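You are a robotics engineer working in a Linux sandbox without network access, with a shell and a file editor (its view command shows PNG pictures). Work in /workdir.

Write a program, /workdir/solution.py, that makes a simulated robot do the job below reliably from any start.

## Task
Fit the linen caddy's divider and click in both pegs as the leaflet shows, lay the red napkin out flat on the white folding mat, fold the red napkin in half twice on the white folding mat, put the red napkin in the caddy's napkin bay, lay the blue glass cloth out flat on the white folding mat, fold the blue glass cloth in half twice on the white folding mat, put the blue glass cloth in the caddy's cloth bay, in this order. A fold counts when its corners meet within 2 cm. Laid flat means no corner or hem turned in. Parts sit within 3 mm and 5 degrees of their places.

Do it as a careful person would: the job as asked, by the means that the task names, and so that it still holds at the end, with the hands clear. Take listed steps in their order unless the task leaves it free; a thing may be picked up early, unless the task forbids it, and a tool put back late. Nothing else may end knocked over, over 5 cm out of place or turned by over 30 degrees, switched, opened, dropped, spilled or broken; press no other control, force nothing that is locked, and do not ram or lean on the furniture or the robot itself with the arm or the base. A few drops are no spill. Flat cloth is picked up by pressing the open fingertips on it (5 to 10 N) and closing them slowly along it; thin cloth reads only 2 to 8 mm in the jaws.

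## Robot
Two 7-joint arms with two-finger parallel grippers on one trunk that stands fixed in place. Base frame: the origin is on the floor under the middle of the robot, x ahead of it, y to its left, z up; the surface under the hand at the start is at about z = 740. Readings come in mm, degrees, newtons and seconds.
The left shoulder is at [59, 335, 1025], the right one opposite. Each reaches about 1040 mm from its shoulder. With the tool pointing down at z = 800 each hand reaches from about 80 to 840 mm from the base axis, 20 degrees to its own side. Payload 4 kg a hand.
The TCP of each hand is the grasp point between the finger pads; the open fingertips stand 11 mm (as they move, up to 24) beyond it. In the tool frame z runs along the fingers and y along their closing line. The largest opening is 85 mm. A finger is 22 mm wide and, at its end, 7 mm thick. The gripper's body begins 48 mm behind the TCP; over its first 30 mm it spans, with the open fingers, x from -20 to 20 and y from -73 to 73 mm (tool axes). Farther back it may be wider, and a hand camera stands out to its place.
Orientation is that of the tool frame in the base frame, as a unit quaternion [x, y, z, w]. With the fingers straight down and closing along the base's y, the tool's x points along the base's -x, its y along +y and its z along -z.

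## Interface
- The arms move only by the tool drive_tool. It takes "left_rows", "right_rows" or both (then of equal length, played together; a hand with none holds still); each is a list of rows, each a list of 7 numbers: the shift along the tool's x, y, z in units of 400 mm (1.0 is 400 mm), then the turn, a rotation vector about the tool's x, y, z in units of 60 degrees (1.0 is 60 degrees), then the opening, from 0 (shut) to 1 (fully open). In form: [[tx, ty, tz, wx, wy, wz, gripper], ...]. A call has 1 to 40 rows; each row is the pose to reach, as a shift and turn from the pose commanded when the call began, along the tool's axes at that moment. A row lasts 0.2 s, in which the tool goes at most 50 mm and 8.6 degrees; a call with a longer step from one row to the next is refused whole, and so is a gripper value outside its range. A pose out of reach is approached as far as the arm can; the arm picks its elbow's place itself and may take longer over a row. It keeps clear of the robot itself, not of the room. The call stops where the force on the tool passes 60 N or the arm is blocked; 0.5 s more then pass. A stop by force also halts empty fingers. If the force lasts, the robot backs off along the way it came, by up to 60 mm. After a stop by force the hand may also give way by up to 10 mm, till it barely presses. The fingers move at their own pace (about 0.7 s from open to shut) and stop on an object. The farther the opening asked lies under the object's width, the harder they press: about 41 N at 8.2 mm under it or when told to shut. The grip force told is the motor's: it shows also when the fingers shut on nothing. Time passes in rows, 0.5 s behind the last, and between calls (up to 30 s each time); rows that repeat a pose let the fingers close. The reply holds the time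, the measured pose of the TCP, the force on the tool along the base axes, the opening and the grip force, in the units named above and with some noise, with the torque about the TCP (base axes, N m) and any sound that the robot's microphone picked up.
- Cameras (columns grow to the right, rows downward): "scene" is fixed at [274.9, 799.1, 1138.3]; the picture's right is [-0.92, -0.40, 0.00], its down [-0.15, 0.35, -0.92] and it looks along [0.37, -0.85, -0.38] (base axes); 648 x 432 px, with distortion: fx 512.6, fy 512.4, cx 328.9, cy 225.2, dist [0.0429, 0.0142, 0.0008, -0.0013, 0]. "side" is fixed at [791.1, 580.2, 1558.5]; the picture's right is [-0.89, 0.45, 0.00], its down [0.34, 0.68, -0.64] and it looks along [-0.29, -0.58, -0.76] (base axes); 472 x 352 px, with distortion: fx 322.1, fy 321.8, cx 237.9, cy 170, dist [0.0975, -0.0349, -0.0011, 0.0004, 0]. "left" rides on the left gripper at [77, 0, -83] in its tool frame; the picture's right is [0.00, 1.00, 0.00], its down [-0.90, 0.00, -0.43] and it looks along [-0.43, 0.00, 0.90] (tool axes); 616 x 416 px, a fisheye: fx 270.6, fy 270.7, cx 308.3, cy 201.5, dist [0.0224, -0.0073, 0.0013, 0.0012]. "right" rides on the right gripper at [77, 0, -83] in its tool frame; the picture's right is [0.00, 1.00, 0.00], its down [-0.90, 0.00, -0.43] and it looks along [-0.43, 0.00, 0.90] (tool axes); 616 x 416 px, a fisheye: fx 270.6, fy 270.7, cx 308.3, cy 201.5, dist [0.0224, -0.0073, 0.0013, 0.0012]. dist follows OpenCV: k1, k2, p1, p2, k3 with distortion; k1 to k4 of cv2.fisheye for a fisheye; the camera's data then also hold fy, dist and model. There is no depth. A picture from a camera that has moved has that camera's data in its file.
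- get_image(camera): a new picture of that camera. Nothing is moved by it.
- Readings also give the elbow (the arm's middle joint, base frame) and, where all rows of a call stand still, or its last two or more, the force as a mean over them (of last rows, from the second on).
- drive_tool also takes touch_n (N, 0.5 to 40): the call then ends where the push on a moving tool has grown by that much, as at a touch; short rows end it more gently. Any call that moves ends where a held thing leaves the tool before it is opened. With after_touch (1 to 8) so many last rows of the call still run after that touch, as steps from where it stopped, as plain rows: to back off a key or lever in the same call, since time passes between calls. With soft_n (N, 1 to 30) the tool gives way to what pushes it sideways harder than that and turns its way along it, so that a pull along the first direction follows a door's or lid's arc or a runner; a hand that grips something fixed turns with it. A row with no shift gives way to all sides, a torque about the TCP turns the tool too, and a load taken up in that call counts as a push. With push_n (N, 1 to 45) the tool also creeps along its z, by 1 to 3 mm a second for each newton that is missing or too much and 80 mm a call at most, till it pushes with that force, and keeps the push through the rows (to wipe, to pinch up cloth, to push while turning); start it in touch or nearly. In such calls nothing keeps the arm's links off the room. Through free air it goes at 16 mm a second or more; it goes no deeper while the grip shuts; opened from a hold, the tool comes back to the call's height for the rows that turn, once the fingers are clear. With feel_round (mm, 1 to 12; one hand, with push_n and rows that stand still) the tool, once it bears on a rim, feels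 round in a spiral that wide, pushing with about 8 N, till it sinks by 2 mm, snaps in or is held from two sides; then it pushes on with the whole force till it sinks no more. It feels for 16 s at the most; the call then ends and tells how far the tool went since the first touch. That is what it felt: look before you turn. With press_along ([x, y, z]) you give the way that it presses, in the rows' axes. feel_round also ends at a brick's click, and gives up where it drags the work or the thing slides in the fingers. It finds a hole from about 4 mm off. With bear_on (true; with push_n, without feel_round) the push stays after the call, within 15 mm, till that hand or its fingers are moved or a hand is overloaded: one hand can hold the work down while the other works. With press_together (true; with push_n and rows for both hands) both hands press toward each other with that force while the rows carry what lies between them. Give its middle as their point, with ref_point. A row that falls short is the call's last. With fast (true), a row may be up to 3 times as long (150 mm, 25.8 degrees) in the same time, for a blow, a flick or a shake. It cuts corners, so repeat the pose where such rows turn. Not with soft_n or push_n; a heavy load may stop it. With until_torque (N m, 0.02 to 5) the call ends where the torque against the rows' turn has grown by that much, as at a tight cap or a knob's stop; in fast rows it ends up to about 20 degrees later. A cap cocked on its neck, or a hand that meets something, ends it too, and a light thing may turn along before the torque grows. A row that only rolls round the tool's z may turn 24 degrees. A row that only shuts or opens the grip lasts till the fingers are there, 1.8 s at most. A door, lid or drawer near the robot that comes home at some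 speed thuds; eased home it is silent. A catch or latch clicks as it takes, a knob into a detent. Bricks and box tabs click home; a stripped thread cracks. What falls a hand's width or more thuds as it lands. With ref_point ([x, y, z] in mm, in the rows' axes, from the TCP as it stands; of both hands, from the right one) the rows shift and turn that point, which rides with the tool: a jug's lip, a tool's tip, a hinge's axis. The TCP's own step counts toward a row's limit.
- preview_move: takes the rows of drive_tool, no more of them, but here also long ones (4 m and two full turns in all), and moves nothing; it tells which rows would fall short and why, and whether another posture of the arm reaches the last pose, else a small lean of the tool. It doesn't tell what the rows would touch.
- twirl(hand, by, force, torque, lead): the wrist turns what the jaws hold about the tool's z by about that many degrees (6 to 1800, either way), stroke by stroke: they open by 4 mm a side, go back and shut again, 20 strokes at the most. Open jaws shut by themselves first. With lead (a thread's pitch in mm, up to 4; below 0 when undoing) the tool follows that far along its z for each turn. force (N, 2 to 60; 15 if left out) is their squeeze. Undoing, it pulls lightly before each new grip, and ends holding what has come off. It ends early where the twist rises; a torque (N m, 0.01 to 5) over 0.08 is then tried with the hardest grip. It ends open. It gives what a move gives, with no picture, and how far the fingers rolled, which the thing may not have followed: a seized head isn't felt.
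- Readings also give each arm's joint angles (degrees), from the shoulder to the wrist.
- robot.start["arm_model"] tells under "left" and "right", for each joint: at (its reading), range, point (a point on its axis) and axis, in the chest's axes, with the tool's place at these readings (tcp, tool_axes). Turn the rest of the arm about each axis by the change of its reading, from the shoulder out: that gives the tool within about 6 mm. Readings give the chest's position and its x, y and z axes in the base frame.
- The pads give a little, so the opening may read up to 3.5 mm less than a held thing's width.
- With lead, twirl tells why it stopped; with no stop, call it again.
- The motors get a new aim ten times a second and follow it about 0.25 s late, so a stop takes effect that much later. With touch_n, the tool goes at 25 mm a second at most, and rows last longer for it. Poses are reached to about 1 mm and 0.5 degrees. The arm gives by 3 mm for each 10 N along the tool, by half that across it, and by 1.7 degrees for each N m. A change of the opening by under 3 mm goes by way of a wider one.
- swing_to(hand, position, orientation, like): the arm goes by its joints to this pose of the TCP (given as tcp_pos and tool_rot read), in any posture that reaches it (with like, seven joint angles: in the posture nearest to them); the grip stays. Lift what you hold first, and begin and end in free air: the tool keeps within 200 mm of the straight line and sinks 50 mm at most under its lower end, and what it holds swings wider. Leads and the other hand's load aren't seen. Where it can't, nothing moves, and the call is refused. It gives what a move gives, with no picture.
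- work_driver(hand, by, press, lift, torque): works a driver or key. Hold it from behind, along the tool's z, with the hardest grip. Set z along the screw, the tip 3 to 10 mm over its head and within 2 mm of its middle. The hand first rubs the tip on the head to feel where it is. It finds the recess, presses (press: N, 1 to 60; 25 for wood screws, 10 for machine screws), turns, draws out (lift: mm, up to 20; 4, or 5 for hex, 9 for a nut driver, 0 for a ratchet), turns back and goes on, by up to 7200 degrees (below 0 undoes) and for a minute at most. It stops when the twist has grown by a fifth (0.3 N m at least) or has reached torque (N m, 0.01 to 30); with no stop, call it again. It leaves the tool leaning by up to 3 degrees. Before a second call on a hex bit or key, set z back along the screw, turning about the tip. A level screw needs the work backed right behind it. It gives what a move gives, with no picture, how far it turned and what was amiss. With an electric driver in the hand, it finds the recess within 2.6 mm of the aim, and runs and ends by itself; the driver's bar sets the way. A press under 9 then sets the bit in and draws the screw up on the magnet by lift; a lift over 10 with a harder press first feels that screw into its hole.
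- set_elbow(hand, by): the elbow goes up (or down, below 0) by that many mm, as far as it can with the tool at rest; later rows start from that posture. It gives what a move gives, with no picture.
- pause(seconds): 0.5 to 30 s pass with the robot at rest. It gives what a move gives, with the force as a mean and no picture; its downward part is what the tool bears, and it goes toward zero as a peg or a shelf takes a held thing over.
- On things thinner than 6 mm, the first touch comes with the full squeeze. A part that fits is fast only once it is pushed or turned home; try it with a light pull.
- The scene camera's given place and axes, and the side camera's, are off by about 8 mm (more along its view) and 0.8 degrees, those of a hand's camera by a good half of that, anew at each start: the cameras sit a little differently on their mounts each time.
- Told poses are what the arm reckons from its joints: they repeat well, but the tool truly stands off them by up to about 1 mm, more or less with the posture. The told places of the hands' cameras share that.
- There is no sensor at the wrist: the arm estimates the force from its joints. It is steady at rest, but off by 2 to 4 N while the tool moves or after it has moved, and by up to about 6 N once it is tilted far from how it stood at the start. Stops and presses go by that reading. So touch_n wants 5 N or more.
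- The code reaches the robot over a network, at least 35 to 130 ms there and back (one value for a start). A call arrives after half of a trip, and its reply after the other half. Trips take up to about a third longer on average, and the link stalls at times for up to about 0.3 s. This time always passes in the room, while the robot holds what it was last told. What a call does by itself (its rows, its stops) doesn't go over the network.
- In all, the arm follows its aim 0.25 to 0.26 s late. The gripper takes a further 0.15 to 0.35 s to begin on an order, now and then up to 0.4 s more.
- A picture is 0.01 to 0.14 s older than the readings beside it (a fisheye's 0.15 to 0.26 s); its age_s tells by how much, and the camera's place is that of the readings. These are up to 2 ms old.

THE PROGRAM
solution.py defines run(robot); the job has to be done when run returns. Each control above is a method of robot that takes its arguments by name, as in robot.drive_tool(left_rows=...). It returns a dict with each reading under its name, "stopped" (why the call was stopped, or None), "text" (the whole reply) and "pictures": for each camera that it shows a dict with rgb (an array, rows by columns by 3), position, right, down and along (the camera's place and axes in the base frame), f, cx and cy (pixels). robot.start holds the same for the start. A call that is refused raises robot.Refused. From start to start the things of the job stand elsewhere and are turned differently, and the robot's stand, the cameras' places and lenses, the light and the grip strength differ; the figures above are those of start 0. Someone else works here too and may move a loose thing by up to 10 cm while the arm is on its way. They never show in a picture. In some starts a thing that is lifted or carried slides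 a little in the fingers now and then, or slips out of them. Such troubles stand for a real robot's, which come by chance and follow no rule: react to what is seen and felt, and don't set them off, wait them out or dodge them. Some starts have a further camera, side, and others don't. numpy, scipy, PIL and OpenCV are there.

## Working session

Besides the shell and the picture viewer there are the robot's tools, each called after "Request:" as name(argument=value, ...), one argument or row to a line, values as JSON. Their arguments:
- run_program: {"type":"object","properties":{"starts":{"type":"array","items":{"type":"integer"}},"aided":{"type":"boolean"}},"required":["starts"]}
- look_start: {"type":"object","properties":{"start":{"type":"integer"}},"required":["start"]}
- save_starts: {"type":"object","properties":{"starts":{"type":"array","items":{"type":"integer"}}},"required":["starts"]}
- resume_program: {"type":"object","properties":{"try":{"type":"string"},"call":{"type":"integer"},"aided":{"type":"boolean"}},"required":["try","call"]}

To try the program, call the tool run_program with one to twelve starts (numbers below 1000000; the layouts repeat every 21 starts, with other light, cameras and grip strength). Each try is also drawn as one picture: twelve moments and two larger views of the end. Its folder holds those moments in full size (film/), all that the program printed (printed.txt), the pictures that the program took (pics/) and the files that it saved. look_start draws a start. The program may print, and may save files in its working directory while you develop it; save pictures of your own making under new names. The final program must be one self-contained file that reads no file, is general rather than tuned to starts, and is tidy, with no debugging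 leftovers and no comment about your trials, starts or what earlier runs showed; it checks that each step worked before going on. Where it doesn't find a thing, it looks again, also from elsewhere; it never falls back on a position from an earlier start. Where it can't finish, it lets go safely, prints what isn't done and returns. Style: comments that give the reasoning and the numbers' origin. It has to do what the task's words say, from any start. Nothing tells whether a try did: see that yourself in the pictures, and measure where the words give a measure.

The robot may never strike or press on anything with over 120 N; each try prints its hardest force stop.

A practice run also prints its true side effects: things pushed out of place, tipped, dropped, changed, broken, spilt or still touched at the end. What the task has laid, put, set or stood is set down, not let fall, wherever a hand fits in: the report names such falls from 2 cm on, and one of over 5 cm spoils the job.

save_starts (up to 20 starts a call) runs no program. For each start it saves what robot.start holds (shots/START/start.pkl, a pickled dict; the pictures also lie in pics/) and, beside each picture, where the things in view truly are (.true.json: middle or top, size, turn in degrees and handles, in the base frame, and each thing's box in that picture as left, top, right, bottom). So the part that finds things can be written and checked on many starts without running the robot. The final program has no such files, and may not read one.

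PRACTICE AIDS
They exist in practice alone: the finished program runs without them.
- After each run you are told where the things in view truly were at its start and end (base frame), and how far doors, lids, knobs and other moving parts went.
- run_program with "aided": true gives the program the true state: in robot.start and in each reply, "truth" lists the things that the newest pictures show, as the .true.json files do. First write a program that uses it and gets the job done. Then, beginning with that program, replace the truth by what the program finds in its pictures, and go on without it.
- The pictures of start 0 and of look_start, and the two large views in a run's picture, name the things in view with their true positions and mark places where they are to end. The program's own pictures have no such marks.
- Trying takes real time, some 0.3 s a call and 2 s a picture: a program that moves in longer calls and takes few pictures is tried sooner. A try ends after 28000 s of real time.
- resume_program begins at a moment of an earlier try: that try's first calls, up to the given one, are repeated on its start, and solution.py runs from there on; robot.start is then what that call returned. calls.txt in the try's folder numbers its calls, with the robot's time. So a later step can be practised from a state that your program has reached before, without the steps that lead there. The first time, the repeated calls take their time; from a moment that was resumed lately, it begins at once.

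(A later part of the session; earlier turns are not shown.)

Request:
run_program(
  starts=[2016,2042,2068,2090,2117,2122,2146,2170,2196,2219,2240,2266],
  aided=true,
)

```text
start 2016: the program ran to its end; ended at 404 s after 159 calls; force stops 0; side effects: none; picture: runs/070_start2016/film.png
truly, at the start (base frame, mm): caddy divider middle [737.0, -29.0, 779.0], turned -86.0 degrees; red marker peg middle [802.0, -79.0, 754.0], turned -17.0 degrees; blue marker peg middle [627.0, -157.0, 756.0], turned 151.0 degrees; red napkin middle [448.0, -328.0, 759.0], its own corners [[470.0, -340.0, 741.0], [373.0, -248.0, 741.0], [367.0, -292.0, 741.0], [442.0, -376.0, 741.0]], 25% lying open; white folding mat top [498.0, -35.0, 742.0], turned 90.0 degrees; caddy's napkin bay top [439.0, 253.0, 744.0], turned 90.0 degrees; blue glass cloth middle [591.0, -462.0, 762.0], its own corners [[521.0, -461.0, 743.0], [561.0, -524.0, 741.0], [643.0, -514.0, 741.0], [577.0, -440.0, 741.0]], 23% lying open; caddy's cloth bay top [635.0, 253.0, 744.0], turned 90.0 degrees; linen caddy middle [537.0, 266.0, 760.0], turned 0.0 degrees; parts holder middle [720.0, -30.0, 754.0], turned -86.0 degrees
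truly, at the end (base frame, mm): caddy divider middle [454.0, 355.0, 779.0], turned -38.0 degrees; red marker peg middle [802.0, -79.0, 754.0], turned -17.0 degrees; blue marker peg middle [627.0, -157.0, 756.0], turned 151.0 degrees; red napkin middle [448.0, -328.0, 759.0], its own corners [[470.0, -340.0, 741.0], [373.0, -248.0, 741.0], [367.0, -292.0, 741.0], [442.0, -376.0, 741.0]], 25% lying open; white folding mat top [498.0, -35.0, 742.0], turned 90.0 degrees; caddy's napkin bay top [394.0, 280.0, 751.0], turned 142.0 degrees; blue glass cloth middle [591.0, -462.0, 762.0], its own corners [[521.0, -461.0, 743.0], [561.0, -524.0, 741.0], [643.0, -514.0, 741.0], [577.0, -440.0, 741.0]], 23% lying open; caddy's cloth bay top [515.0, 434.0, 758.0], turned 142.0 degrees; linen caddy middle [444.0, 364.0, 771.0], turned 52.0 degrees; descaler carton middle [439.0, 540.0, 749.0], turned -4.0 degrees; parts holder middle [720.0, -30.0, 754.0], turned -86.0 degrees; test strip case middle [566.0, 546.0, 748.0], turned 5.0 degrees
truly, parts that move: brown mailer right inner wall turns from 90 (shut) to 0 (open) degrees: 0 at the start, 0 to 0 on the way, 0 at the end; brown mailer right wall top turns from 90 (shut) to 0 (open) degrees: 0 at the start, 0 to 0 on the way, 0 at the end; brown mailer right outer wall turns from 90 (shut) to 0 (open) degrees: -0 at the start, -0 to -0 on the way, -0 at the end; brown mailer right back ear turns from 90 (shut) to 0 (open) degrees: 0 at the start, 0 to 0 on the way, 0 at the end; brown mailer right front ear turns from 90 (shut) to 0 (open) degrees: -0 at the start, -0 to -0 on the way, -0 at the end; brown mailer right lid wing turns from 90 (shut) to 0 (open) degrees: 0 at the start, 0 to 0 on the way, 0 at the end; brown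 mailer back wall turns from 90 (shut) to 0 (open) degrees: -0 at the start, -0 to -0 on the way, -0 at the end

start 2042: the program ran to its end; ended at 183 s after 73 calls; force stops 0; side effects: none; picture: runs/070_start2042/film.png
truly, at the start (base frame, mm): caddy divider middle [771.0, -146.0, 779.0], turned -90.0 degrees; red marker peg middle [860.0, -223.0, 754.0], turned 11.0 degrees; blue marker peg middle [665.0, -257.0, 756.0], turned -57.0 degrees; red napkin middle [498.0, -478.0, 759.0], its own corners [[520.0, -490.0, 741.0], [423.0, -398.0, 741.0], [417.0, -442.0, 741.0], [492.0, -526.0, 741.0]], 25% lying open; white folding mat top [548.0, -185.0, 742.0], turned 90.0 degrees; caddy's napkin bay top [489.0, 103.0, 744.0], turned 90.0 degrees; blue glass cloth middle [641.0, -612.0, 762.0], its own corners [[571.0, -611.0, 743.0], [611.0, -674.0, 741.0], [693.0, -664.0, 741.0], [627.0, -590.0, 741.0]], 23% lying open; caddy's cloth bay top [685.0, 103.0, 744.0], turned 90.0 degrees; linen caddy middle [587.0, 116.0, 760.0], turned 0.0 degrees
truly, at the end (base frame, mm): caddy divider middle [678.0, -85.0, 744.0], turned -73.0 degrees; red marker peg middle [860.0, -223.0, 754.0], turned 11.0 degrees; blue marker peg middle [665.0, -257.0, 756.0], turned -57.0 degrees; red napkin middle [498.0, -480.0, 750.0], its own corners [[520.0, -495.0, 742.0], [419.0, -398.0, 741.0], [408.0, -447.0, 741.0], [492.0, -528.0, 741.0]], 27% lying open; white folding mat top [548.0, -185.0, 742.0], turned 90.0 degrees; caddy's napkin bay top [629.0, -248.0, 771.0], turned -53.0 degrees; blue glass cloth middle [641.0, -612.0, 762.0], its own corners [[571.0, -611.0, 743.0], [611.0, -674.0, 741.0], [693.0, -664.0, 741.0], [627.0, -590.0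, 741.0]], 23% lying open; caddy's cloth bay top [473.0, -365.0, 755.0], turned -53.0 degrees; linen caddy middle [557.0, -317.0, 779.0], turned -143.0 degrees; parts holder middle [755.0, -146.0, 754.0], turned -89.0 degrees; descaler carton middle [489.0, 390.0, 749.0], turned -4.0 degrees; test strip case middle [614.0, 395.0, 748.0], turned 5.0 degrees
truly, parts that move: brown mailer right inner wall turns from 90 (shut) to 0 (open) degrees: 0 at the start, 0 to 0 on the way, 0 at the end; brown mailer right wall top turns from 90 (shut) to 0 (open) degrees: 0 at the start, 0 to 0 on the way, 0 at the end; brown mailer right outer wall turns from 90 (shut) to 0 (open) degrees: -0 at the start, -0 to -0 on the way, -0 at the end; brown mailer right back ear turns from 90 (shut) to 0 (open) degrees: 0 at the start, 0 to 0 on the way, 0 at the end; brown mailer right lid wing turns from 90 (shut) to 0 (open) degrees: 0 at the start, 0 to 0 on the way, 0 at the end; brown mailer right front ear turns from 90 (shut) to 0 (open) degrees: -0 at the start, -0 to -0 on the way, -0 at the end; brown mailer front wall turns from 90 (shut) to 0 (open) degrees: 0 at the start, 0 to 0 on the way, 0 at the end; brown mailer left front ear turns from 90 (shut) to 0 (open) degrees: -0 at the start, -0 to -0 on the way, -0 at the end

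start 2068: the program ran to its end; ended at 376 s after 147 calls; force stops 0; side effects: none; picture: runs/070_start2068/film.png
truly, at the start (base frame, mm): caddy divider middle [820.0, -143.0, 779.0], turned -88.0 degrees; red marker peg middle [867.0, -1.0, 754.0], turned -16.0 degrees; blue marker peg middle [627.0, -164.0, 756.0], turned 10.0 degrees; red napkin middle [548.0, -378.0, 759.0], its own corners [[570.0, -390.0, 741.0], [472.0, -298.0, 741.0], [467.0, -342.0, 741.0], [542.0, -427.0, 741.0]], 25% lying open; white folding mat top [597.0, -85.0, 742.0], turned 90.0 degrees; caddy's napkin bay top [539.0, 203.0, 744.0], turned 90.0 degrees; blue glass cloth middle [691.0, -512.0, 762.0], its own corners [[621.0, -511.0, 743.0], [660.0, -574.0, 741.0], [742.0, -564.0, 741.0], [677.0, -490.0, 741.0]], 23% lying open; caddy's cloth bay top [735.0, 203.0, 744.0], turned 90.0 degrees; linen caddy middle [637.0, 215.0, 760.0], turned 0.0 degrees
truly, at the end (base frame, mm): caddy divider middle [638.0, 203.0, 769.0], turned -90.0 degrees; red marker peg middle [867.0, -1.0, 754.0], turned -16.0 degrees; blue marker peg middle [627.0, -164.0, 756.0], turned 10.0 degrees; red napkin middle [548.0, -378.0, 759.0], its own corners [[570.0, -390.0, 741.0], [472.0, -298.0, 741.0], [467.0, -342.0, 741.0], [542.0, -427.0, 741.0]], 25% lying open; white folding mat top [597.0, -85.0, 742.0], turned 90.0 degrees; caddy's napkin bay top [540.0, 203.0, 744.0], turned 90.0 degrees; blue glass cloth middle [691.0, -512.0, 762.0], its own corners [[621.0, -511.0, 743.0], [660.0, -574.0, 741.0], [742.0, -564.0, 741.0], [677.0, -490.0, 741.0]], 23% lying open; caddy's cloth bay top [736.0, 204.0, 744.0], turned 90.0 degrees; test strip case middle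 [664.0, 495.0, 748.0], turned 5.0 degrees; linen caddy middle [638.0, 216.0, 760.0], turned 0.0 degrees; descaler carton middle [539.0, 490.0, 749.0], turned -4.0 degrees; brown mailer right inner wall middle [562.0, 602.0, 741.0], turned to 0.0 degrees (shut 90.0, open 0.0); brown mailer right wall top middle [562.0, 639.0, 741.0], turned to 0.0 degrees (shut 90.0, open 0.0); brown mailer right outer wall middle [562.0, 677.0, 741.0], turned to -0.0 degrees (shut 90.0, open 0.0); brown mailer right back ear middle [649.0, 691.0, 741.0], turned to 0.0 degrees (shut 90.0, open 0.0); brown mailer right lid wing middle [737.0, 697.0, 741.0], turned to 0.0 degrees (shut 90.0, open 0.0)
truly, parts that move: brown mailer right inner wall turns from 90 (shut) to 0 (open) degrees: 0 at the start, 0 to 0 on the way, 0 at the end; brown mailer right wall top turns from 90 (shut) to 0 (open) degrees: 0 at the start, 0 to 0 on the way, 0 at the end; brown mailer right outer wall turns from 90 (shut) to 0 (open) degrees: -0 at the start, -0 to -0 on the way, -0 at the end; brown mailer right back ear turns from 90 (shut) to 0 (open) degrees: 0 at the start, 0 to 0 on the way, 0 at the end; brown mailer right lid wing turns from 90 (shut) to 0 (open) degrees: 0 at the start, 0 to 0 on the way, 0 at the end; brown mailer right front ear turns from 90 (shut) to 0 (open) degrees: -0 at the start, -0 to -0 on the way, -0 at the end; brown mailer front wall turns from 90 (shut) to 0 (open) degrees: 0 at the start, 0 to 0 on the way, 0 at the end

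start 2090: the program ran to its end; ended at 323 s after 132 calls; force stops 0; side effects: none; picture: runs/070_start2090/film.png
truly, at the start (base frame, mm): caddy divider middle [825.0, -35.0, 779.0], turned -90.0 degrees; red marker peg middle [662.0, -164.0, 756.0], turned -58.0 degrees; blue marker peg middle [897.0, 54.0, 754.0], turned -162.0 degrees; red napkin middle [548.0, -328.0, 759.0], its own corners [[570.0, -340.0, 741.0], [473.0, -248.0, 741.0], [467.0, -292.0, 741.0], [542.0, -376.0, 741.0]], 25% lying open; white folding mat top [598.0, -35.0, 742.0], turned 90.0 degrees; caddy's napkin bay top [539.0, 253.0, 744.0], turned 90.0 degrees; blue glass cloth middle [691.0, -461.0, 762.0], its own corners [[621.0, -461.0, 743.0], [661.0, -524.0, 741.0], [743.0, -514.0, 741.0], [677.0, -440.0, 741.0]], 23% lying open; caddy's cloth bay top [735.0, 253.0, 744.0], turned 90.0 degrees; linen caddy middle [637.0, 266.0, 760.0], turned 0.0 degrees
truly, at the end (base frame, mm): caddy divider middle [643.0, 254.0, 769.0], turned -96.0 degrees; red marker peg middle [662.0, -164.0, 756.0], turned -58.0 degrees; blue marker peg middle [897.0, 54.0, 754.0], turned -162.0 degrees; red napkin middle [548.0, -328.0, 759.0], its own corners [[570.0, -340.0, 741.0], [473.0, -248.0, 741.0], [467.0, -292.0, 741.0], [542.0, -376.0, 741.0]], 25% lying open; white folding mat top [598.0, -35.0, 742.0], turned 90.0 degrees; caddy's napkin bay top [546.0, 266.0, 744.0], turned 84.0 degrees; blue glass cloth middle [691.0, -461.0, 762.0], its own corners [[621.0, -461.0, 743.0], [661.0, -524.0, 741.0], [743.0, -514.0, 741.0], [677.0, -440.0, 741.0]], 23% lying open; caddy's cloth bay top [741.0, 244.0, 744.0], turned 84.0 degrees; linen caddy middle [645.0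, 268.0, 760.0], turned -6.0 degrees; test strip case middle [664.0, 545.0, 748.0], turned 5.0 degrees; descaler carton middle [539.0, 540.0, 749.0], turned -4.0 degrees; brown mailer right inner wall middle [562.0, 652.0, 741.0], turned to 0.0 degrees (shut 90.0, open 0.0); parts holder middle [811.0, -35.0, 754.0], turned -90.0 degrees; brown mailer right wall top middle [562.0, 689.0, 741.0], turned to 0.0 degrees (shut 90.0, open 0.0); leaflet middle [1036.0, 90.0, 873.0], turned -87.0 degrees; brown mailer right outer wall middle [562.0, 727.0, 741.0], turned to -0.0 degrees (shut 90.0, open 0.0)
truly, parts that move: brown mailer right inner wall turns from 90 (shut) to 0 (open) degrees: 0 at the start, 0 to 0 on the way, 0 at the end; brown mailer right wall top turns from 90 (shut) to 0 (open) degrees: 0 at the start, 0 to 0 on the way, 0 at the end; brown mailer right outer wall turns from 90 (shut) to 0 (open) degrees: -0 at the start, -0 to -0 on the way, -0 at the end; brown mailer right front ear turns from 90 (shut) to 0 (open) degrees: -0 at the start, -0 to -0 on the way, -0 at the end; brown mailer right back ear turns from 90 (shut) to 0 (open) degrees: 0 at the start, 0 to 0 on the way, 0 at the end; brown mailer right lid wing turns from 90 (shut) to 0 (open) degrees: 0 at the start, 0 to 0 on the way, 0 at the end

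start 2117: the program ran to its end; ended at 116 s after 45 calls; force stops 1, the hardest at 71 N; side effects: none; picture: runs/070_start2117/film.png
truly, at the start (base frame, mm): caddy divider middle [777.0, -136.0, 779.0], turned -93.0 degrees; red marker peg middle [601.0, -160.0, 756.0], turned 90.0 degrees; blue marker peg middle [607.0, -221.0, 756.0], turned -49.0 degrees; red napkin middle [498.0, -428.0, 759.0], its own corners [[520.0, -440.0, 741.0], [423.0, -348.0, 741.0], [417.0, -392.0, 741.0], [492.0, -476.0, 741.0]], 25% lying open; white folding mat top [548.0, -135.0, 742.0], turned 90.0 degrees; caddy's napkin bay top [489.0, 153.0, 744.0], turned 90.0 degrees; blue glass cloth middle [641.0, -562.0, 762.0], its own corners [[571.0, -561.0, 743.0], [611.0, -624.0, 741.0], [693.0, -614.0, 741.0], [627.0, -540.0, 741.0]], 23% lying open; caddy's cloth bay top [685.0, 153.0, 744.0], turned 90.0 degrees; linen caddy middle [587.0, 166.0, 760.0], turned 0.0 degrees; parts holder middle [760.0, -135.0, 754.0], turned -93.0 degrees
truly, at the end (base frame, mm): caddy divider middle [619.0, 25.0, 744.0], turned -103.0 degrees; red marker peg middle [601.0, -160.0, 756.0], turned 90.0 degrees; blue marker peg middle [607.0, -221.0, 756.0], turned -49.0 degrees; red napkin middle [498.0, -428.0, 759.0], its own corners [[520.0, -440.0, 741.0], [423.0, -348.0, 741.0], [417.0, -392.0, 741.0], [492.0, -476.0, 741.0]], 25% lying open; white folding mat top [548.0, -135.0, 742.0], turned 90.0 degrees; caddy's napkin bay top [461.0, 182.0, 758.0], turned 121.0 degrees; blue glass cloth middle [641.0, -562.0, 762.0], its own corners [[571.0, -561.0, 743.0], [611.0, -624.0, 741.0], [693.0, -614.0, 741.0], [627.0, -540.0, 741.0]], 23% lying open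; caddy's cloth bay top [629.0, 283.0, 760.0], turned 121.0 degrees; linen caddy middle [540.0, 241.0, 776.0], turned 31.0 degrees; test strip case middle [614.0, 445.0, 748.0], turned 5.0 degrees; descaler carton middle [489.0, 440.0, 749.0], turned -4.0 degrees; brown mailer right inner wall middle [512.0, 552.0, 741.0], turned to 0.0 degrees (shut 90.0, open 0.0); parts holder middle [759.0, -135.0, 754.0], turned -93.0 degrees
truly, parts that move: brown mailer right inner wall turns from 90 (shut) to 0 (open) degrees: 0 at the start, 0 to 0 on the way, 0 at the end; brown mailer right wall top turns from 90 (shut) to 0 (open) degrees: 0 at the start, 0 to 0 on the way, 0 at the end; brown mailer right outer wall turns from 90 (shut) to 0 (open) degrees: -0 at the start, -0 to -0 on the way, -0 at the end; brown mailer right back ear turns from 90 (shut) to 0 (open) degrees: 0 at the start, 0 to 0 on the way, 0 at the end; brown mailer right lid wing turns from 90 (shut) to 0 (open) degrees: 0 at the start, 0 to 0 on the way, 0 at the end; brown mailer right front ear turns from 90 (shut) to 0 (open) degrees: -0 at the start, -0 to -0 on the way, -0 at the end

start 2122: the program ran to its end; ended at 318 s after 98 calls; force stops 0; side effects: none; picture: runs/070_start2122/film.png
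truly, at the start (base frame, mm): caddy divider middle [625.0, -135.0, 779.0], turned -90.0 degrees; red marker peg middle [500.0, -258.0, 756.0], turned -87.0 degrees; blue marker peg middle [430.0, -168.0, 756.0], turned 79.0 degrees; red napkin middle [348.0, -428.0, 759.0], its own corners [[370.0, -440.0, 741.0], [272.0, -348.0, 741.0], [267.0, -392.0, 741.0], [342.0, -477.0, 741.0]], 25% lying open; white folding mat top [397.0, -135.0, 742.0], turned 90.0 degrees; caddy's napkin bay top [339.0, 153.0, 744.0], turned 90.0 degrees; blue glass cloth middle [491.0, -562.0, 762.0], its own corners [[421.0, -561.0, 743.0], [460.0, -624.0, 741.0], [542.0, -614.0, 741.0], [477.0, -540.0, 741.0]], 23% lying open; caddy's cloth bay top [535.0, 153.0, 744.0], turned 90.0 degrees; linen caddy middle [437.0, 165.0, 760.0], turned 0.0 degrees; parts holder middle [608.0, -135.0, 754.0], turned -90.0 degrees
truly, at the end (base frame, mm): caddy divider middle [438.0, 153.0, 769.0], turned -90.0 degrees; red marker peg middle [500.0, -258.0, 756.0], turned -87.0 degrees; blue marker peg middle [430.0, -168.0, 756.0], turned 79.0 degrees; red napkin middle [348.0, -428.0, 759.0], its own corners [[370.0, -440.0, 741.0], [272.0, -348.0, 741.0], [267.0, -392.0, 741.0], [342.0, -477.0, 741.0]], 25% lying open; white folding mat top [397.0, -135.0, 742.0], turned 90.0 degrees; caddy's napkin bay top [340.0, 153.0, 744.0], turned 90.0 degrees; blue glass cloth middle [491.0, -562.0, 762.0], its own corners [[421.0, -561.0, 743.0], [460.0, -624.0, 741.0], [542.0, -614.0, 741.0], [477.0, -540.0, 741.0]], 23% lying open; caddy's cloth bay top [536.0, 153.0, 744.0], turned 90.0 degrees; descaler carton middle [339.0, 440.0, 749.0], turned -4.0 degrees; linen caddy middle [438.0, 166.0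, 760.0], turned 0.0 degrees
truly, parts that move: brown mailer right inner wall turns from 90 (shut) to 0 (open) degrees: 0 at the start, 0 to 0 on the way, 0 at the end; brown mailer right wall top turns from 90 (shut) to 0 (open) degrees: 0 at the start, 0 to 0 on the way, 0 at the end; brown mailer right outer wall turns from 90 (shut) to 0 (open) degrees: -0 at the start, -0 to -0 on the way, -0 at the end; brown mailer right back ear turns from 90 (shut) to 0 (open) degrees: 0 at the start, 0 to 0 on the way, 0 at the end; brown mailer right lid wing turns from 90 (shut) to 0 (open) degrees: 0 at the start, 0 to 0 on the way, 0 at the end; brown mailer right front ear turns from 90 (shut) to 0 (open) degrees: -0 at the start, -0 to -0 on the way, -0 at the end; brown mailer back wall turns from 90 (shut) to 0 (open) degrees: -0 at the start, -0 to -0 on the way, -0 at the end

start 2146: the program ran to its end; ended at 154 s after 59 calls; force stops 0; side effects: none; picture: runs/070_start2146/film.png
truly, at the start (base frame, mm): caddy divider middle [725.0, -135.0, 779.0], turned -90.0 degrees; red marker peg middle [612.0, -267.0, 756.0], turned 0.0 degrees; blue marker peg middle [779.0, 4.0, 754.0], turned -92.0 degrees; red napkin middle [448.0, -428.0, 759.0], its own corners [[470.0, -440.0, 741.0], [373.0, -348.0, 741.0], [367.0, -392.0, 741.0], [442.0, -476.0, 741.0]], 25% lying open; white folding mat top [498.0, -135.0, 742.0], turned 90.0 degrees; caddy's napkin bay top [439.0, 153.0, 744.0], turned 90.0 degrees; blue glass cloth middle [591.0, -562.0, 762.0], its own corners [[521.0, -561.0, 743.0], [561.0, -624.0, 741.0], [643.0, -614.0, 741.0], [577.0, -540.0, 741.0]], 23% lying open; caddy's cloth bay top [635.0, 153.0, 744.0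], turned 90.0 degrees; brown mailer right inner wall middle [462.0, 552.0, 741.0], turned to 0.0 degrees (shut 90.0, open 0.0); descaler carton middle [439.0, 440.0, 749.0], turned -4.0 degrees; test strip case middle [564.0, 445.0, 748.0], turned 5.0 degrees; brown mailer right wall top middle [462.0, 589.0, 741.0], turned to 0.0 degrees (shut 90.0, open 0.0); brown mailer right outer wall middle [462.0, 627.0, 741.0], turned to -0.0 degrees (shut 90.0, open 0.0); brown mailer right back ear middle [549.0, 641.0, 741.0], turned to 0.0 degrees (shut 90.0, open 0.0); brown mailer right front ear middle [375.0, 641.0, 741.0], turned to -0.0 degrees (shut 90.0, open 0.0); brown mailer right lid wing middle [637.0, 648.0, 741.0], turned to 0.0 degrees (shut 90.0, open 0.0)
truly, at the end (base frame, mm): caddy divider middle [674.0, -152.0, 789.0], turned -120.0 degrees; red marker peg middle [612.0, -267.0, 756.0], turned 0.0 degrees; blue marker peg middle [876.0, -218.0, 754.0], turned -55.0 degrees; red napkin middle [448.0, -428.0, 759.0], its own corners [[470.0, -440.0, 741.0], [373.0, -348.0, 741.0], [367.0, -392.0, 741.0], [442.0, -476.0, 741.0]], 25% lying open; white folding mat top [498.0, -135.0, 742.0], turned 90.0 degrees; caddy's napkin bay top [592.0, -103.0, 755.0], turned 60.0 degrees; blue glass cloth middle [591.0, -562.0, 762.0], its own corners [[521.0, -561.0, 743.0], [561.0, -624.0, 741.0], [643.0, -614.0, 741.0], [577.0, -540.0, 741.0]], 23% lying open; caddy's cloth bay top [761.0, -202.0, 773.0], turned 60.0 degrees; linen caddy middle [681.0, -141.0, 780.0], turned -30.0 degrees; descaler carton middle [439.0, 440.0, 749.0], turned -4.0 degrees; test strip case middle [564.0, 445.0, 748.0], turned 5.0 degrees; parts holder middle [732.0, -234.0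, 754.0], turned -109.0 degrees
truly, parts that move: brown mailer right inner wall turns from 90 (shut) to 0 (open) degrees: 0 at the start, 0 to 0 on the way, 0 at the end; brown mailer right wall top turns from 90 (shut) to 0 (open) degrees: 0 at the start, 0 to 0 on the way, 0 at the end; brown mailer right outer wall turns from 90 (shut) to 0 (open) degrees: -0 at the start, -0 to -0 on the way, -0 at the end; brown mailer right back ear turns from 90 (shut) to 0 (open) degrees: 0 at the start, 0 to 0 on the way, 0 at the end; brown mailer right front ear turns from 90 (shut) to 0 (open) degrees: -0 at the start, -0 to -0 on the way, -0 at the end; brown mailer right lid wing turns from 90 (shut) to 0 (open) degrees: 0 at the start, 0 to 0 on the way, 0 at the end

start 2170: the program ran to its end; ended at 412 s after 168 calls; force stops 0; side effects: none; picture: runs/070_start2170/film.png
truly, at the start (base frame, mm): caddy divider middle [675.0, -35.0, 779.0], turned -90.0 degrees; red marker peg middle [725.0, -60.0, 754.0], turned -167.0 degrees; blue marker peg middle [642.0, -238.0, 754.0], turned -154.0 degrees; red napkin middle [398.0, -328.0, 759.0], its own corners [[420.0, -340.0, 741.0], [323.0, -248.0, 741.0], [317.0, -292.0, 741.0], [392.0, -376.0, 741.0]], 25% lying open; white folding mat top [448.0, -35.0, 742.0], turned 90.0 degrees; caddy's napkin bay top [389.0, 253.0, 744.0], turned 90.0 degrees; blue glass cloth middle [541.0, -462.0, 762.0], its own corners [[471.0, -461.0, 743.0], [511.0, -524.0, 741.0], [593.0, -514.0, 741.0], [527.0, -440.0, 741.0]], 23% lying open; caddy's cloth bay top [585.0, 253.0, 744.0], turned 90.0 degrees; linen caddy middle [487.0, 266.0, 760.0], turned 0.0 degrees; parts holder middle [658.0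, -35.0, 754.0], turned -90.0 degrees
truly, at the end (base frame, mm): caddy divider middle [488.0, 254.0, 769.0], turned -90.0 degrees; red marker peg middle [725.0, -60.0, 754.0], turned -167.0 degrees; blue marker peg middle [642.0, -238.0, 754.0], turned -154.0 degrees; red napkin middle [398.0, -328.0, 759.0], its own corners [[420.0, -340.0, 741.0], [323.0, -248.0, 741.0], [317.0, -292.0, 741.0], [392.0, -376.0, 741.0]], 25% lying open; white folding mat top [448.0, -35.0, 742.0], turned 90.0 degrees; caddy's napkin bay top [389.0, 253.0, 744.0], turned 90.0 degrees; blue glass cloth middle [541.0, -462.0, 762.0], its own corners [[471.0, -461.0, 743.0], [511.0, -524.0, 741.0], [593.0, -514.0, 741.0], [527.0, -440.0, 741.0]], 23% lying open; caddy's cloth bay top [585.0, 253.0, 744.0], turned 90.0 degrees; linen caddy middle [487.0, 266.0, 760.0], turned 0.0 degrees; descaler carton middle [389.0, 540.0, 749.0], turned -4.0 degrees; parts holder middle [657.0, -35.0, 754.0], turned -90.0 degrees; test strip case middle [514.0, 545.0, 748.0], turned 5.0 degrees
truly, parts that move: brown mailer right inner wall turns from 90 (shut) to 0 (open) degrees: 0 at the start, 0 to 0 on the way, 0 at the end; brown mailer right wall top turns from 90 (shut) to 0 (open) degrees: 0 at the start, 0 to 0 on the way, 0 at the end; brown mailer right outer wall turns from 90 (shut) to 0 (open) degrees: -0 at the start, -0 to -0 on the way, -0 at the end; brown mailer right back ear turns from 90 (shut) to 0 (open) degrees: 0 at the start, 0 to 0 on the way, 0 at the end; brown mailer right lid wing turns from 90 (shut) to 0 (open) degrees: 0 at the start, 0 to 0 on the way, 0 at the end; brown mailer right front ear turns from 90 (shut) to 0 (open) degrees: -0 at the start,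 -0 to -0 on the way, -0 at the end; brown mailer tuck flap turns from 90 (shut) to 0 (open) degrees: -0 at the start, -0 to -0 on the way, -0 at the end

start 2196: the program ran to its end; ended at 425 s after 113 calls; force stops 0; side effects: none; picture: runs/070_start2196/film.png
truly, at the start (base frame, mm): caddy divider middle [625.0, -135.0, 779.0], turned -90.0 degrees; red marker peg middle [664.0, -152.0, 754.0], turned 131.0 degrees; blue marker peg middle [619.0, -276.0, 754.0], turned -166.0 degrees; red napkin middle [348.0, -428.0, 759.0], its own corners [[370.0, -440.0, 741.0], [273.0, -348.0, 741.0], [267.0, -392.0, 741.0], [342.0, -476.0, 741.0]], 25% lying open; white folding mat top [398.0, -135.0, 742.0], turned 90.0 degrees; caddy's napkin bay top [339.0, 153.0, 744.0], turned 90.0 degrees; blue glass cloth middle [491.0, -562.0, 762.0], its own corners [[421.0, -561.0, 743.0], [461.0, -624.0, 741.0], [543.0, -614.0, 741.0], [477.0, -540.0, 741.0]], 23% lying open; caddy's cloth bay top [535.0, 153.0, 744.0], turned 90.0 degrees; parts holder middle [608.0, -135.0, 754.0], turned -90.0 degrees; leaflet middle [824.0, -42.0, 873.0], turned -85.0 degrees; linen caddy middle [437.0, 166.0, 760.0], turned 0.0 degrees
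truly, at the end (base frame, mm): caddy divider middle [406.0, 156.0, 769.0], turned -95.0 degrees; red marker peg middle [664.0, -152.0, 754.0], turned 131.0 degrees; blue marker peg middle [619.0, -276.0, 754.0], turned -166.0 degrees; red napkin middle [348.0, -428.0, 759.0], its own corners [[370.0, -440.0, 741.0], [273.0, -348.0, 741.0], [267.0, -392.0, 741.0], [342.0, -476.0, 741.0]], 25% lying open; white folding mat top [398.0, -135.0, 742.0], turned 90.0 degrees; caddy's napkin bay top [309.0, 164.0, 744.0], turned 85.0 degrees; blue glass cloth middle [491.0, -562.0, 762.0], its own corners [[421.0, -561.0, 743.0], [461.0, -624.0, 741.0], [543.0, -614.0, 741.0], [477.0, -540.0, 741.0]], 23% lying open; caddy's cloth bay top [504.0, 148.0, 744.0], turned 85.0 degrees; test strip case middle [464.0, 445.0, 748.0], turned 5.0 degrees; descaler carton middle [339.0, 440.0, 749.0], turned -4.0 degrees; linen caddy middle [408.0, 168.0, 760.0], turned -5.0 degrees; brown mailer right inner wall middle [362.0, 552.0, 741.0], turned to 0.0 degrees (shut 90.0, open 0.0); brown mailer right front ear middle [275.0, 641.0, 741.0], turned to -0.0 degrees (shut 90.0, open 0.0)
truly, parts that move: brown mailer right inner wall turns from 90 (shut) to 0 (open) degrees: 0 at the start, 0 to 0 on the way, 0 at the end; brown mailer right wall top turns from 90 (shut) to 0 (open) degrees: 0 at the start, 0 to 0 on the way, 0 at the end; brown mailer right outer wall turns from 90 (shut) to 0 (open) degrees: -0 at the start, -0 to -0 on the way, -0 at the end; brown mailer right back ear turns from 90 (shut) to 0 (open) degrees: 0 at the start, 0 to 0 on the way, 0 at the end; brown mailer right lid wing turns from 90 (shut) to 0 (open) degrees: 0 at the start, 0 to 0 on the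 way, 0 at the end; brown mailer right front ear turns from 90 (shut) to 0 (open) degrees: -0 at the start, -0 to -0 on the way, -0 at the end

start 2219: the program ran to its end; ended at 206 s after 84 calls; force stops 0; side effects: none; picture: runs/070_start2219/film.png
truly, at the start (base frame, mm): caddy divider middle [784.0, 15.0, 779.0], turned -98.0 degrees; red marker peg middle [648.0, -79.0, 756.0], turned -107.0 degrees; blue marker peg middle [809.0, -179.0, 754.0], turned 153.0 degrees; red napkin middle [498.0, -328.0, 759.0], its own corners [[520.0, -340.0, 741.0], [423.0, -248.0, 741.0], [417.0, -292.0, 741.0], [492.0, -376.0, 741.0]], 25% lying open; white folding mat top [548.0, -35.0, 742.0], turned 90.0 degrees; caddy's napkin bay top [489.0, 253.0, 744.0], turned 90.0 degrees; blue glass cloth middle [641.0, -462.0, 762.0], its own corners [[571.0, -461.0, 743.0], [611.0, -524.0, 741.0], [693.0, -514.0, 741.0], [627.0, -440.0, 741.0]], 23% lying open; caddy's cloth bay top [685.0, 253.0, 744.0], turned 90.0 degrees; linen caddy middle [587.0, 266.0, 760.0], turned 0.0 degrees; parts holder middle [767.0, 17.0, 754.0], turned -98.0 degrees
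truly, at the end (base frame, mm): caddy divider middle [587.0, 252.0, 769.0], turned -90.0 degrees; red marker peg middle [487.0, 364.0, 786.0], turned -77.0 degrees; blue marker peg middle [687.0, 364.0, 786.0], turned 125.0 degrees; red napkin middle [498.0, -328.0, 759.0], its own corners [[520.0, -340.0, 741.0], [423.0, -248.0, 741.0], [417.0, -292.0, 741.0], [492.0, -376.0, 741.0]], 25% lying open; white folding mat top [548.0, -35.0, 742.0], turned 90.0 degrees; caddy's napkin bay top [489.0, 253.0, 744.0], turned 90.0 degrees; blue glass cloth middle [641.0, -462.0, 762.0], its own corners [[571.0, -461.0, 743.0], [611.0, -524.0, 741.0], [693.0, -514.0, 741.0], [627.0, -440.0, 741.0]], 23% lying open; caddy's cloth bay top [685.0, 253.0, 744.0], turned 90.0 degrees; linen caddy middle [587.0, 266.0, 760.0], turned 0.0 degrees; test strip case middle [614.0, 545.0, 748.0], turned 5.0 degrees; descaler carton middle [489.0, 540.0, 749.0], turned -4.0 degrees; parts holder middle [768.0, 17.0, 754.0], turned -98.0 degrees; brown mailer right inner wall middle [512.0, 652.0, 741.0], turned to 0.0 degrees (shut 90.0, open 0.0); brown mailer right wall top middle [512.0, 689.0, 741.0], turned to 0.0 degrees (shut 90.0, open 0.0); brown mailer right outer wall middle [512.0, 727.0, 741.0], turned to -0.0 degrees (shut 90.0, open 0.0)
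truly, parts that move: brown mailer right inner wall turns from 90 (shut) to 0 (open) degrees: 0 at the start, 0 to 0 on the way, 0 at the end; brown mailer right wall top turns from 90 (shut) to 0 (open) degrees: 0 at the start, 0 to 0 on the way, 0 at the end; brown mailer right outer wall turns from 90 (shut) to 0 (open) degrees: -0 at the start, -0 to -0 on the way, -0 at the end; brown mailer right front ear turns from 90 (shut) to 0 (open) degrees: -0 at the start, -0 to -0 on the way, -0 at the end; brown mailer right back ear turns from 90 (shut) to 0 (open) degrees: 0 at the start, 0 to 0 on the way, 0 at the end; brown mailer right lid wing turns from 90 (shut) to 0 (open) degrees: 0 at the start, 0 to 0 on the way, 0 at the end

start 2240: the program ran to its end; ended at 315 s after 131 calls; force stops 0; side effects: none; picture: runs/070_start2240/film.png
truly, at the start (base frame, mm): caddy divider middle [784.0, 15.0, 779.0], turned -98.0 degrees; red marker peg middle [648.0, -79.0, 756.0], turned -107.0 degrees; blue marker peg middle [809.0, -179.0, 754.0], turned 153.0 degrees; red napkin middle [498.0, -328.0, 759.0], its own corners [[520.0, -340.0, 741.0], [423.0, -248.0, 741.0], [417.0, -292.0, 741.0], [492.0, -376.0, 741.0]], 25% lying open; white folding mat top [548.0, -35.0, 742.0], turned 90.0 degrees; caddy's napkin bay top [489.0, 253.0, 744.0], turned 90.0 degrees; blue glass cloth middle [641.0, -462.0, 762.0], its own corners [[571.0, -461.0, 743.0], [611.0, -524.0, 741.0], [693.0, -514.0, 741.0], [627.0, -440.0, 741.0]], 23% lying open; caddy's cloth bay top [685.0, 253.0, 744.0], turned 90.0 degrees; linen caddy middle [587.0, 266.0, 760.0], turned 0.0 degrees
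truly, at the end (base frame, mm): caddy divider middle [551.0, -35.0, 767.0], turned -81.0 degrees; red marker peg middle [648.0, -79.0, 756.0], turned -107.0 degrees; blue marker peg middle [809.0, -179.0, 754.0], turned 153.0 degrees; red napkin middle [498.0, -328.0, 759.0], its own corners [[520.0, -340.0, 741.0], [423.0, -248.0, 741.0], [417.0, -292.0, 741.0], [492.0, -376.0, 741.0]], 25% lying open; white folding mat top [548.0, -35.0, 742.0], turned 90.0 degrees; caddy's napkin bay top [489.0, 253.0, 744.0], turned 90.0 degrees; blue glass cloth middle [641.0, -462.0, 762.0], its own corners [[571.0, -461.0, 743.0], [611.0, -524.0, 741.0], [693.0, -514.0, 741.0], [627.0, -440.0, 741.0]], 23% lying open; caddy's cloth bay top [685.0, 253.0, 744.0], turned 90.0 degrees; linen caddy middle [587.0, 266.0, 760.0], turned 0.0 degrees; test strip case middle [614.0, 545.0, 748.0], turned 5.0 degrees; descaler carton middle [489.0, 540.0, 749.0], turned -4.0 degrees; brown mailer right inner wall middle [512.0, 652.0, 741.0], turned to 0.0 degrees (shut 90.0, open 0.0); parts holder middle [769.0, 17.0, 754.0], turned -98.0 degrees; brown mailer right wall top middle [512.0, 689.0, 741.0], turned to 0.0 degrees (shut 90.0, open 0.0); brown mailer right outer wall middle [512.0, 727.0, 741.0], turned to -0.0 degrees (shut 90.0, open 0.0)
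truly, parts that move: brown mailer right inner wall turns from 90 (shut) to 0 (open) degrees: 0 at the start, 0 to 0 on the way, 0 at the end; brown mailer right wall top turns from 90 (shut) to 0 (open) degrees: 0 at the start, 0 to 0 on the way, 0 at the end; brown mailer right outer wall turns from 90 (shut) to 0 (open) degrees: -0 at the start, -0 to -0 on the way, -0 at the end; brown mailer right front ear turns from 90 (shut) to 0 (open) degrees: -0 at the start, -0 to -0 on the way, -0 at the end; brown mailer right back ear turns from 90 (shut) to 0 (open) degrees: 0 at the start, 0 to 0 on the way, 0 at the end; brown mailer right lid wing turns from 90 (shut) to 0 (open) degrees: 0 at the start, 0 to 0 on the way, 0 at the end; brown mailer tuck flap turns from 90 (shut) to 0 (open) degrees: -0 at the start, -0 to -0 on the way, -0 at the end

start 2266: the program ran to its end; ended at 528 s after 181 calls; force stops 0; side effects: none; picture: runs/070_start2266/film.png
truly, at the start (base frame, mm): caddy divider middle [675.0, -85.0, 779.0], turned -90.0 degrees; red marker peg middle [739.0, 128.0, 754.0], turned 74.0 degrees; blue marker peg middle [525.0, -118.0, 756.0], turned -27.0 degrees; red napkin middle [398.0, -378.0, 759.0], its own corners [[420.0, -390.0, 741.0], [323.0, -298.0, 741.0], [317.0, -342.0, 741.0], [392.0, -426.0, 741.0]], 25% lying open; white folding mat top [448.0, -85.0, 742.0], turned 90.0 degrees; caddy's napkin bay top [389.0, 203.0, 744.0], turned 90.0 degrees; blue glass cloth middle [541.0, -512.0, 762.0], its own corners [[471.0, -511.0, 743.0], [511.0, -574.0, 741.0], [593.0, -564.0, 741.0], [527.0, -490.0, 741.0]], 23% lying open; caddy's cloth bay top [585.0, 203.0, 744.0], turned 90.0 degrees;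 test strip case middle [514.0, 495.0, 748.0], turned 5.0 degrees; descaler carton middle [389.0, 490.0, 749.0], turned -4.0 degrees; brown mailer right inner wall middle [412.0, 602.0, 741.0], turned to 0.0 degrees (shut 90.0, open 0.0); brown mailer right wall top middle [412.0, 639.0, 741.0], turned to 0.0 degrees (shut 90.0, open 0.0); brown mailer right back ear middle [499.0, 691.0, 741.0], turned to 0.0 degrees (shut 90.0, open 0.0); brown mailer right outer wall middle [412.0, 677.0, 741.0], turned to -0.0 degrees (shut 90.0, open 0.0); brown mailer right lid wing middle [587.0, 698.0, 741.0], turned to 0.0 degrees (shut 90.0, open 0.0); brown mailer right front ear middle [325.0, 691.0, 741.0], turned to -0.0 degrees (shut 90.0, open 0.0)
truly, at the end (base frame, mm): caddy divider middle [470.0, 203.0, 786.0], turned -95.0 degrees; red marker peg middle [739.0, 128.0, 754.0], turned 74.0 degrees; blue marker peg middle [525.0, -118.0, 756.0], turned -27.0 degrees; red napkin middle [398.0, -378.0, 759.0], its own corners [[420.0, -390.0, 741.0], [323.0, -298.0, 741.0], [317.0, -342.0, 741.0], [392.0, -426.0, 741.0]], 25% lying open; white folding mat top [448.0, -85.0, 742.0], turned 90.0 degrees; caddy's napkin bay top [370.0, 211.0, 744.0], turned 86.0 degrees; blue glass cloth middle [541.0, -512.0, 762.0], its own corners [[471.0, -511.0, 743.0], [511.0, -574.0, 741.0], [593.0, -564.0, 741.0], [527.0, -490.0, 741.0]], 23% lying open; caddy's cloth bay top [566.0, 196.0, 744.0], turned 86.0 degrees; linen caddy middle [469.0, 216.0, 760.0], turned -4.0 degrees; test strip case middle [514.0, 495.0, 748.0], turned 5.0 degrees; descaler carton middle [389.0, 490.0, 749.0], turned -4.0 degrees; brown mailer right inner wall middle [412.0, 602.0, 741.0], turned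 to 0.0 degrees (shut 90.0, open 0.0); brown mailer right wall top middle [412.0, 639.0, 741.0], turned to 0.0 degrees (shut 90.0, open 0.0); parts holder middle [655.0, -85.0, 754.0], turned -90.0 degrees; brown mailer right outer wall middle [412.0, 677.0, 741.0], turned to -0.0 degrees (shut 90.0, open 0.0)
truly, parts that move: brown mailer right inner wall turns from 90 (shut) to 0 (open) degrees: 0 at the start, 0 to 0 on the way, 0 at the end; brown mailer right wall top turns from 90 (shut) to 0 (open) degrees: 0 at the start, 0 to 0 on the way, 0 at the end; brown mailer right back ear turns from 90 (shut) to 0 (open) degrees: 0 at the start, 0 to 0 on the way, 0 at the end; brown mailer right outer wall turns from 90 (shut) to 0 (open) degrees: -0 at the start, -0 to -0 on the way, -0 at the end; brown mailer right lid wing turns from 90 (shut) to 0 (open) degrees: 0 at the start, 0 to 0 on the way, 0 at the end; brown mailer right front ear turns from 90 (shut) to 0 (open) degrees: -0 at the start, -0 to -0 on the way, -0 at the end
```

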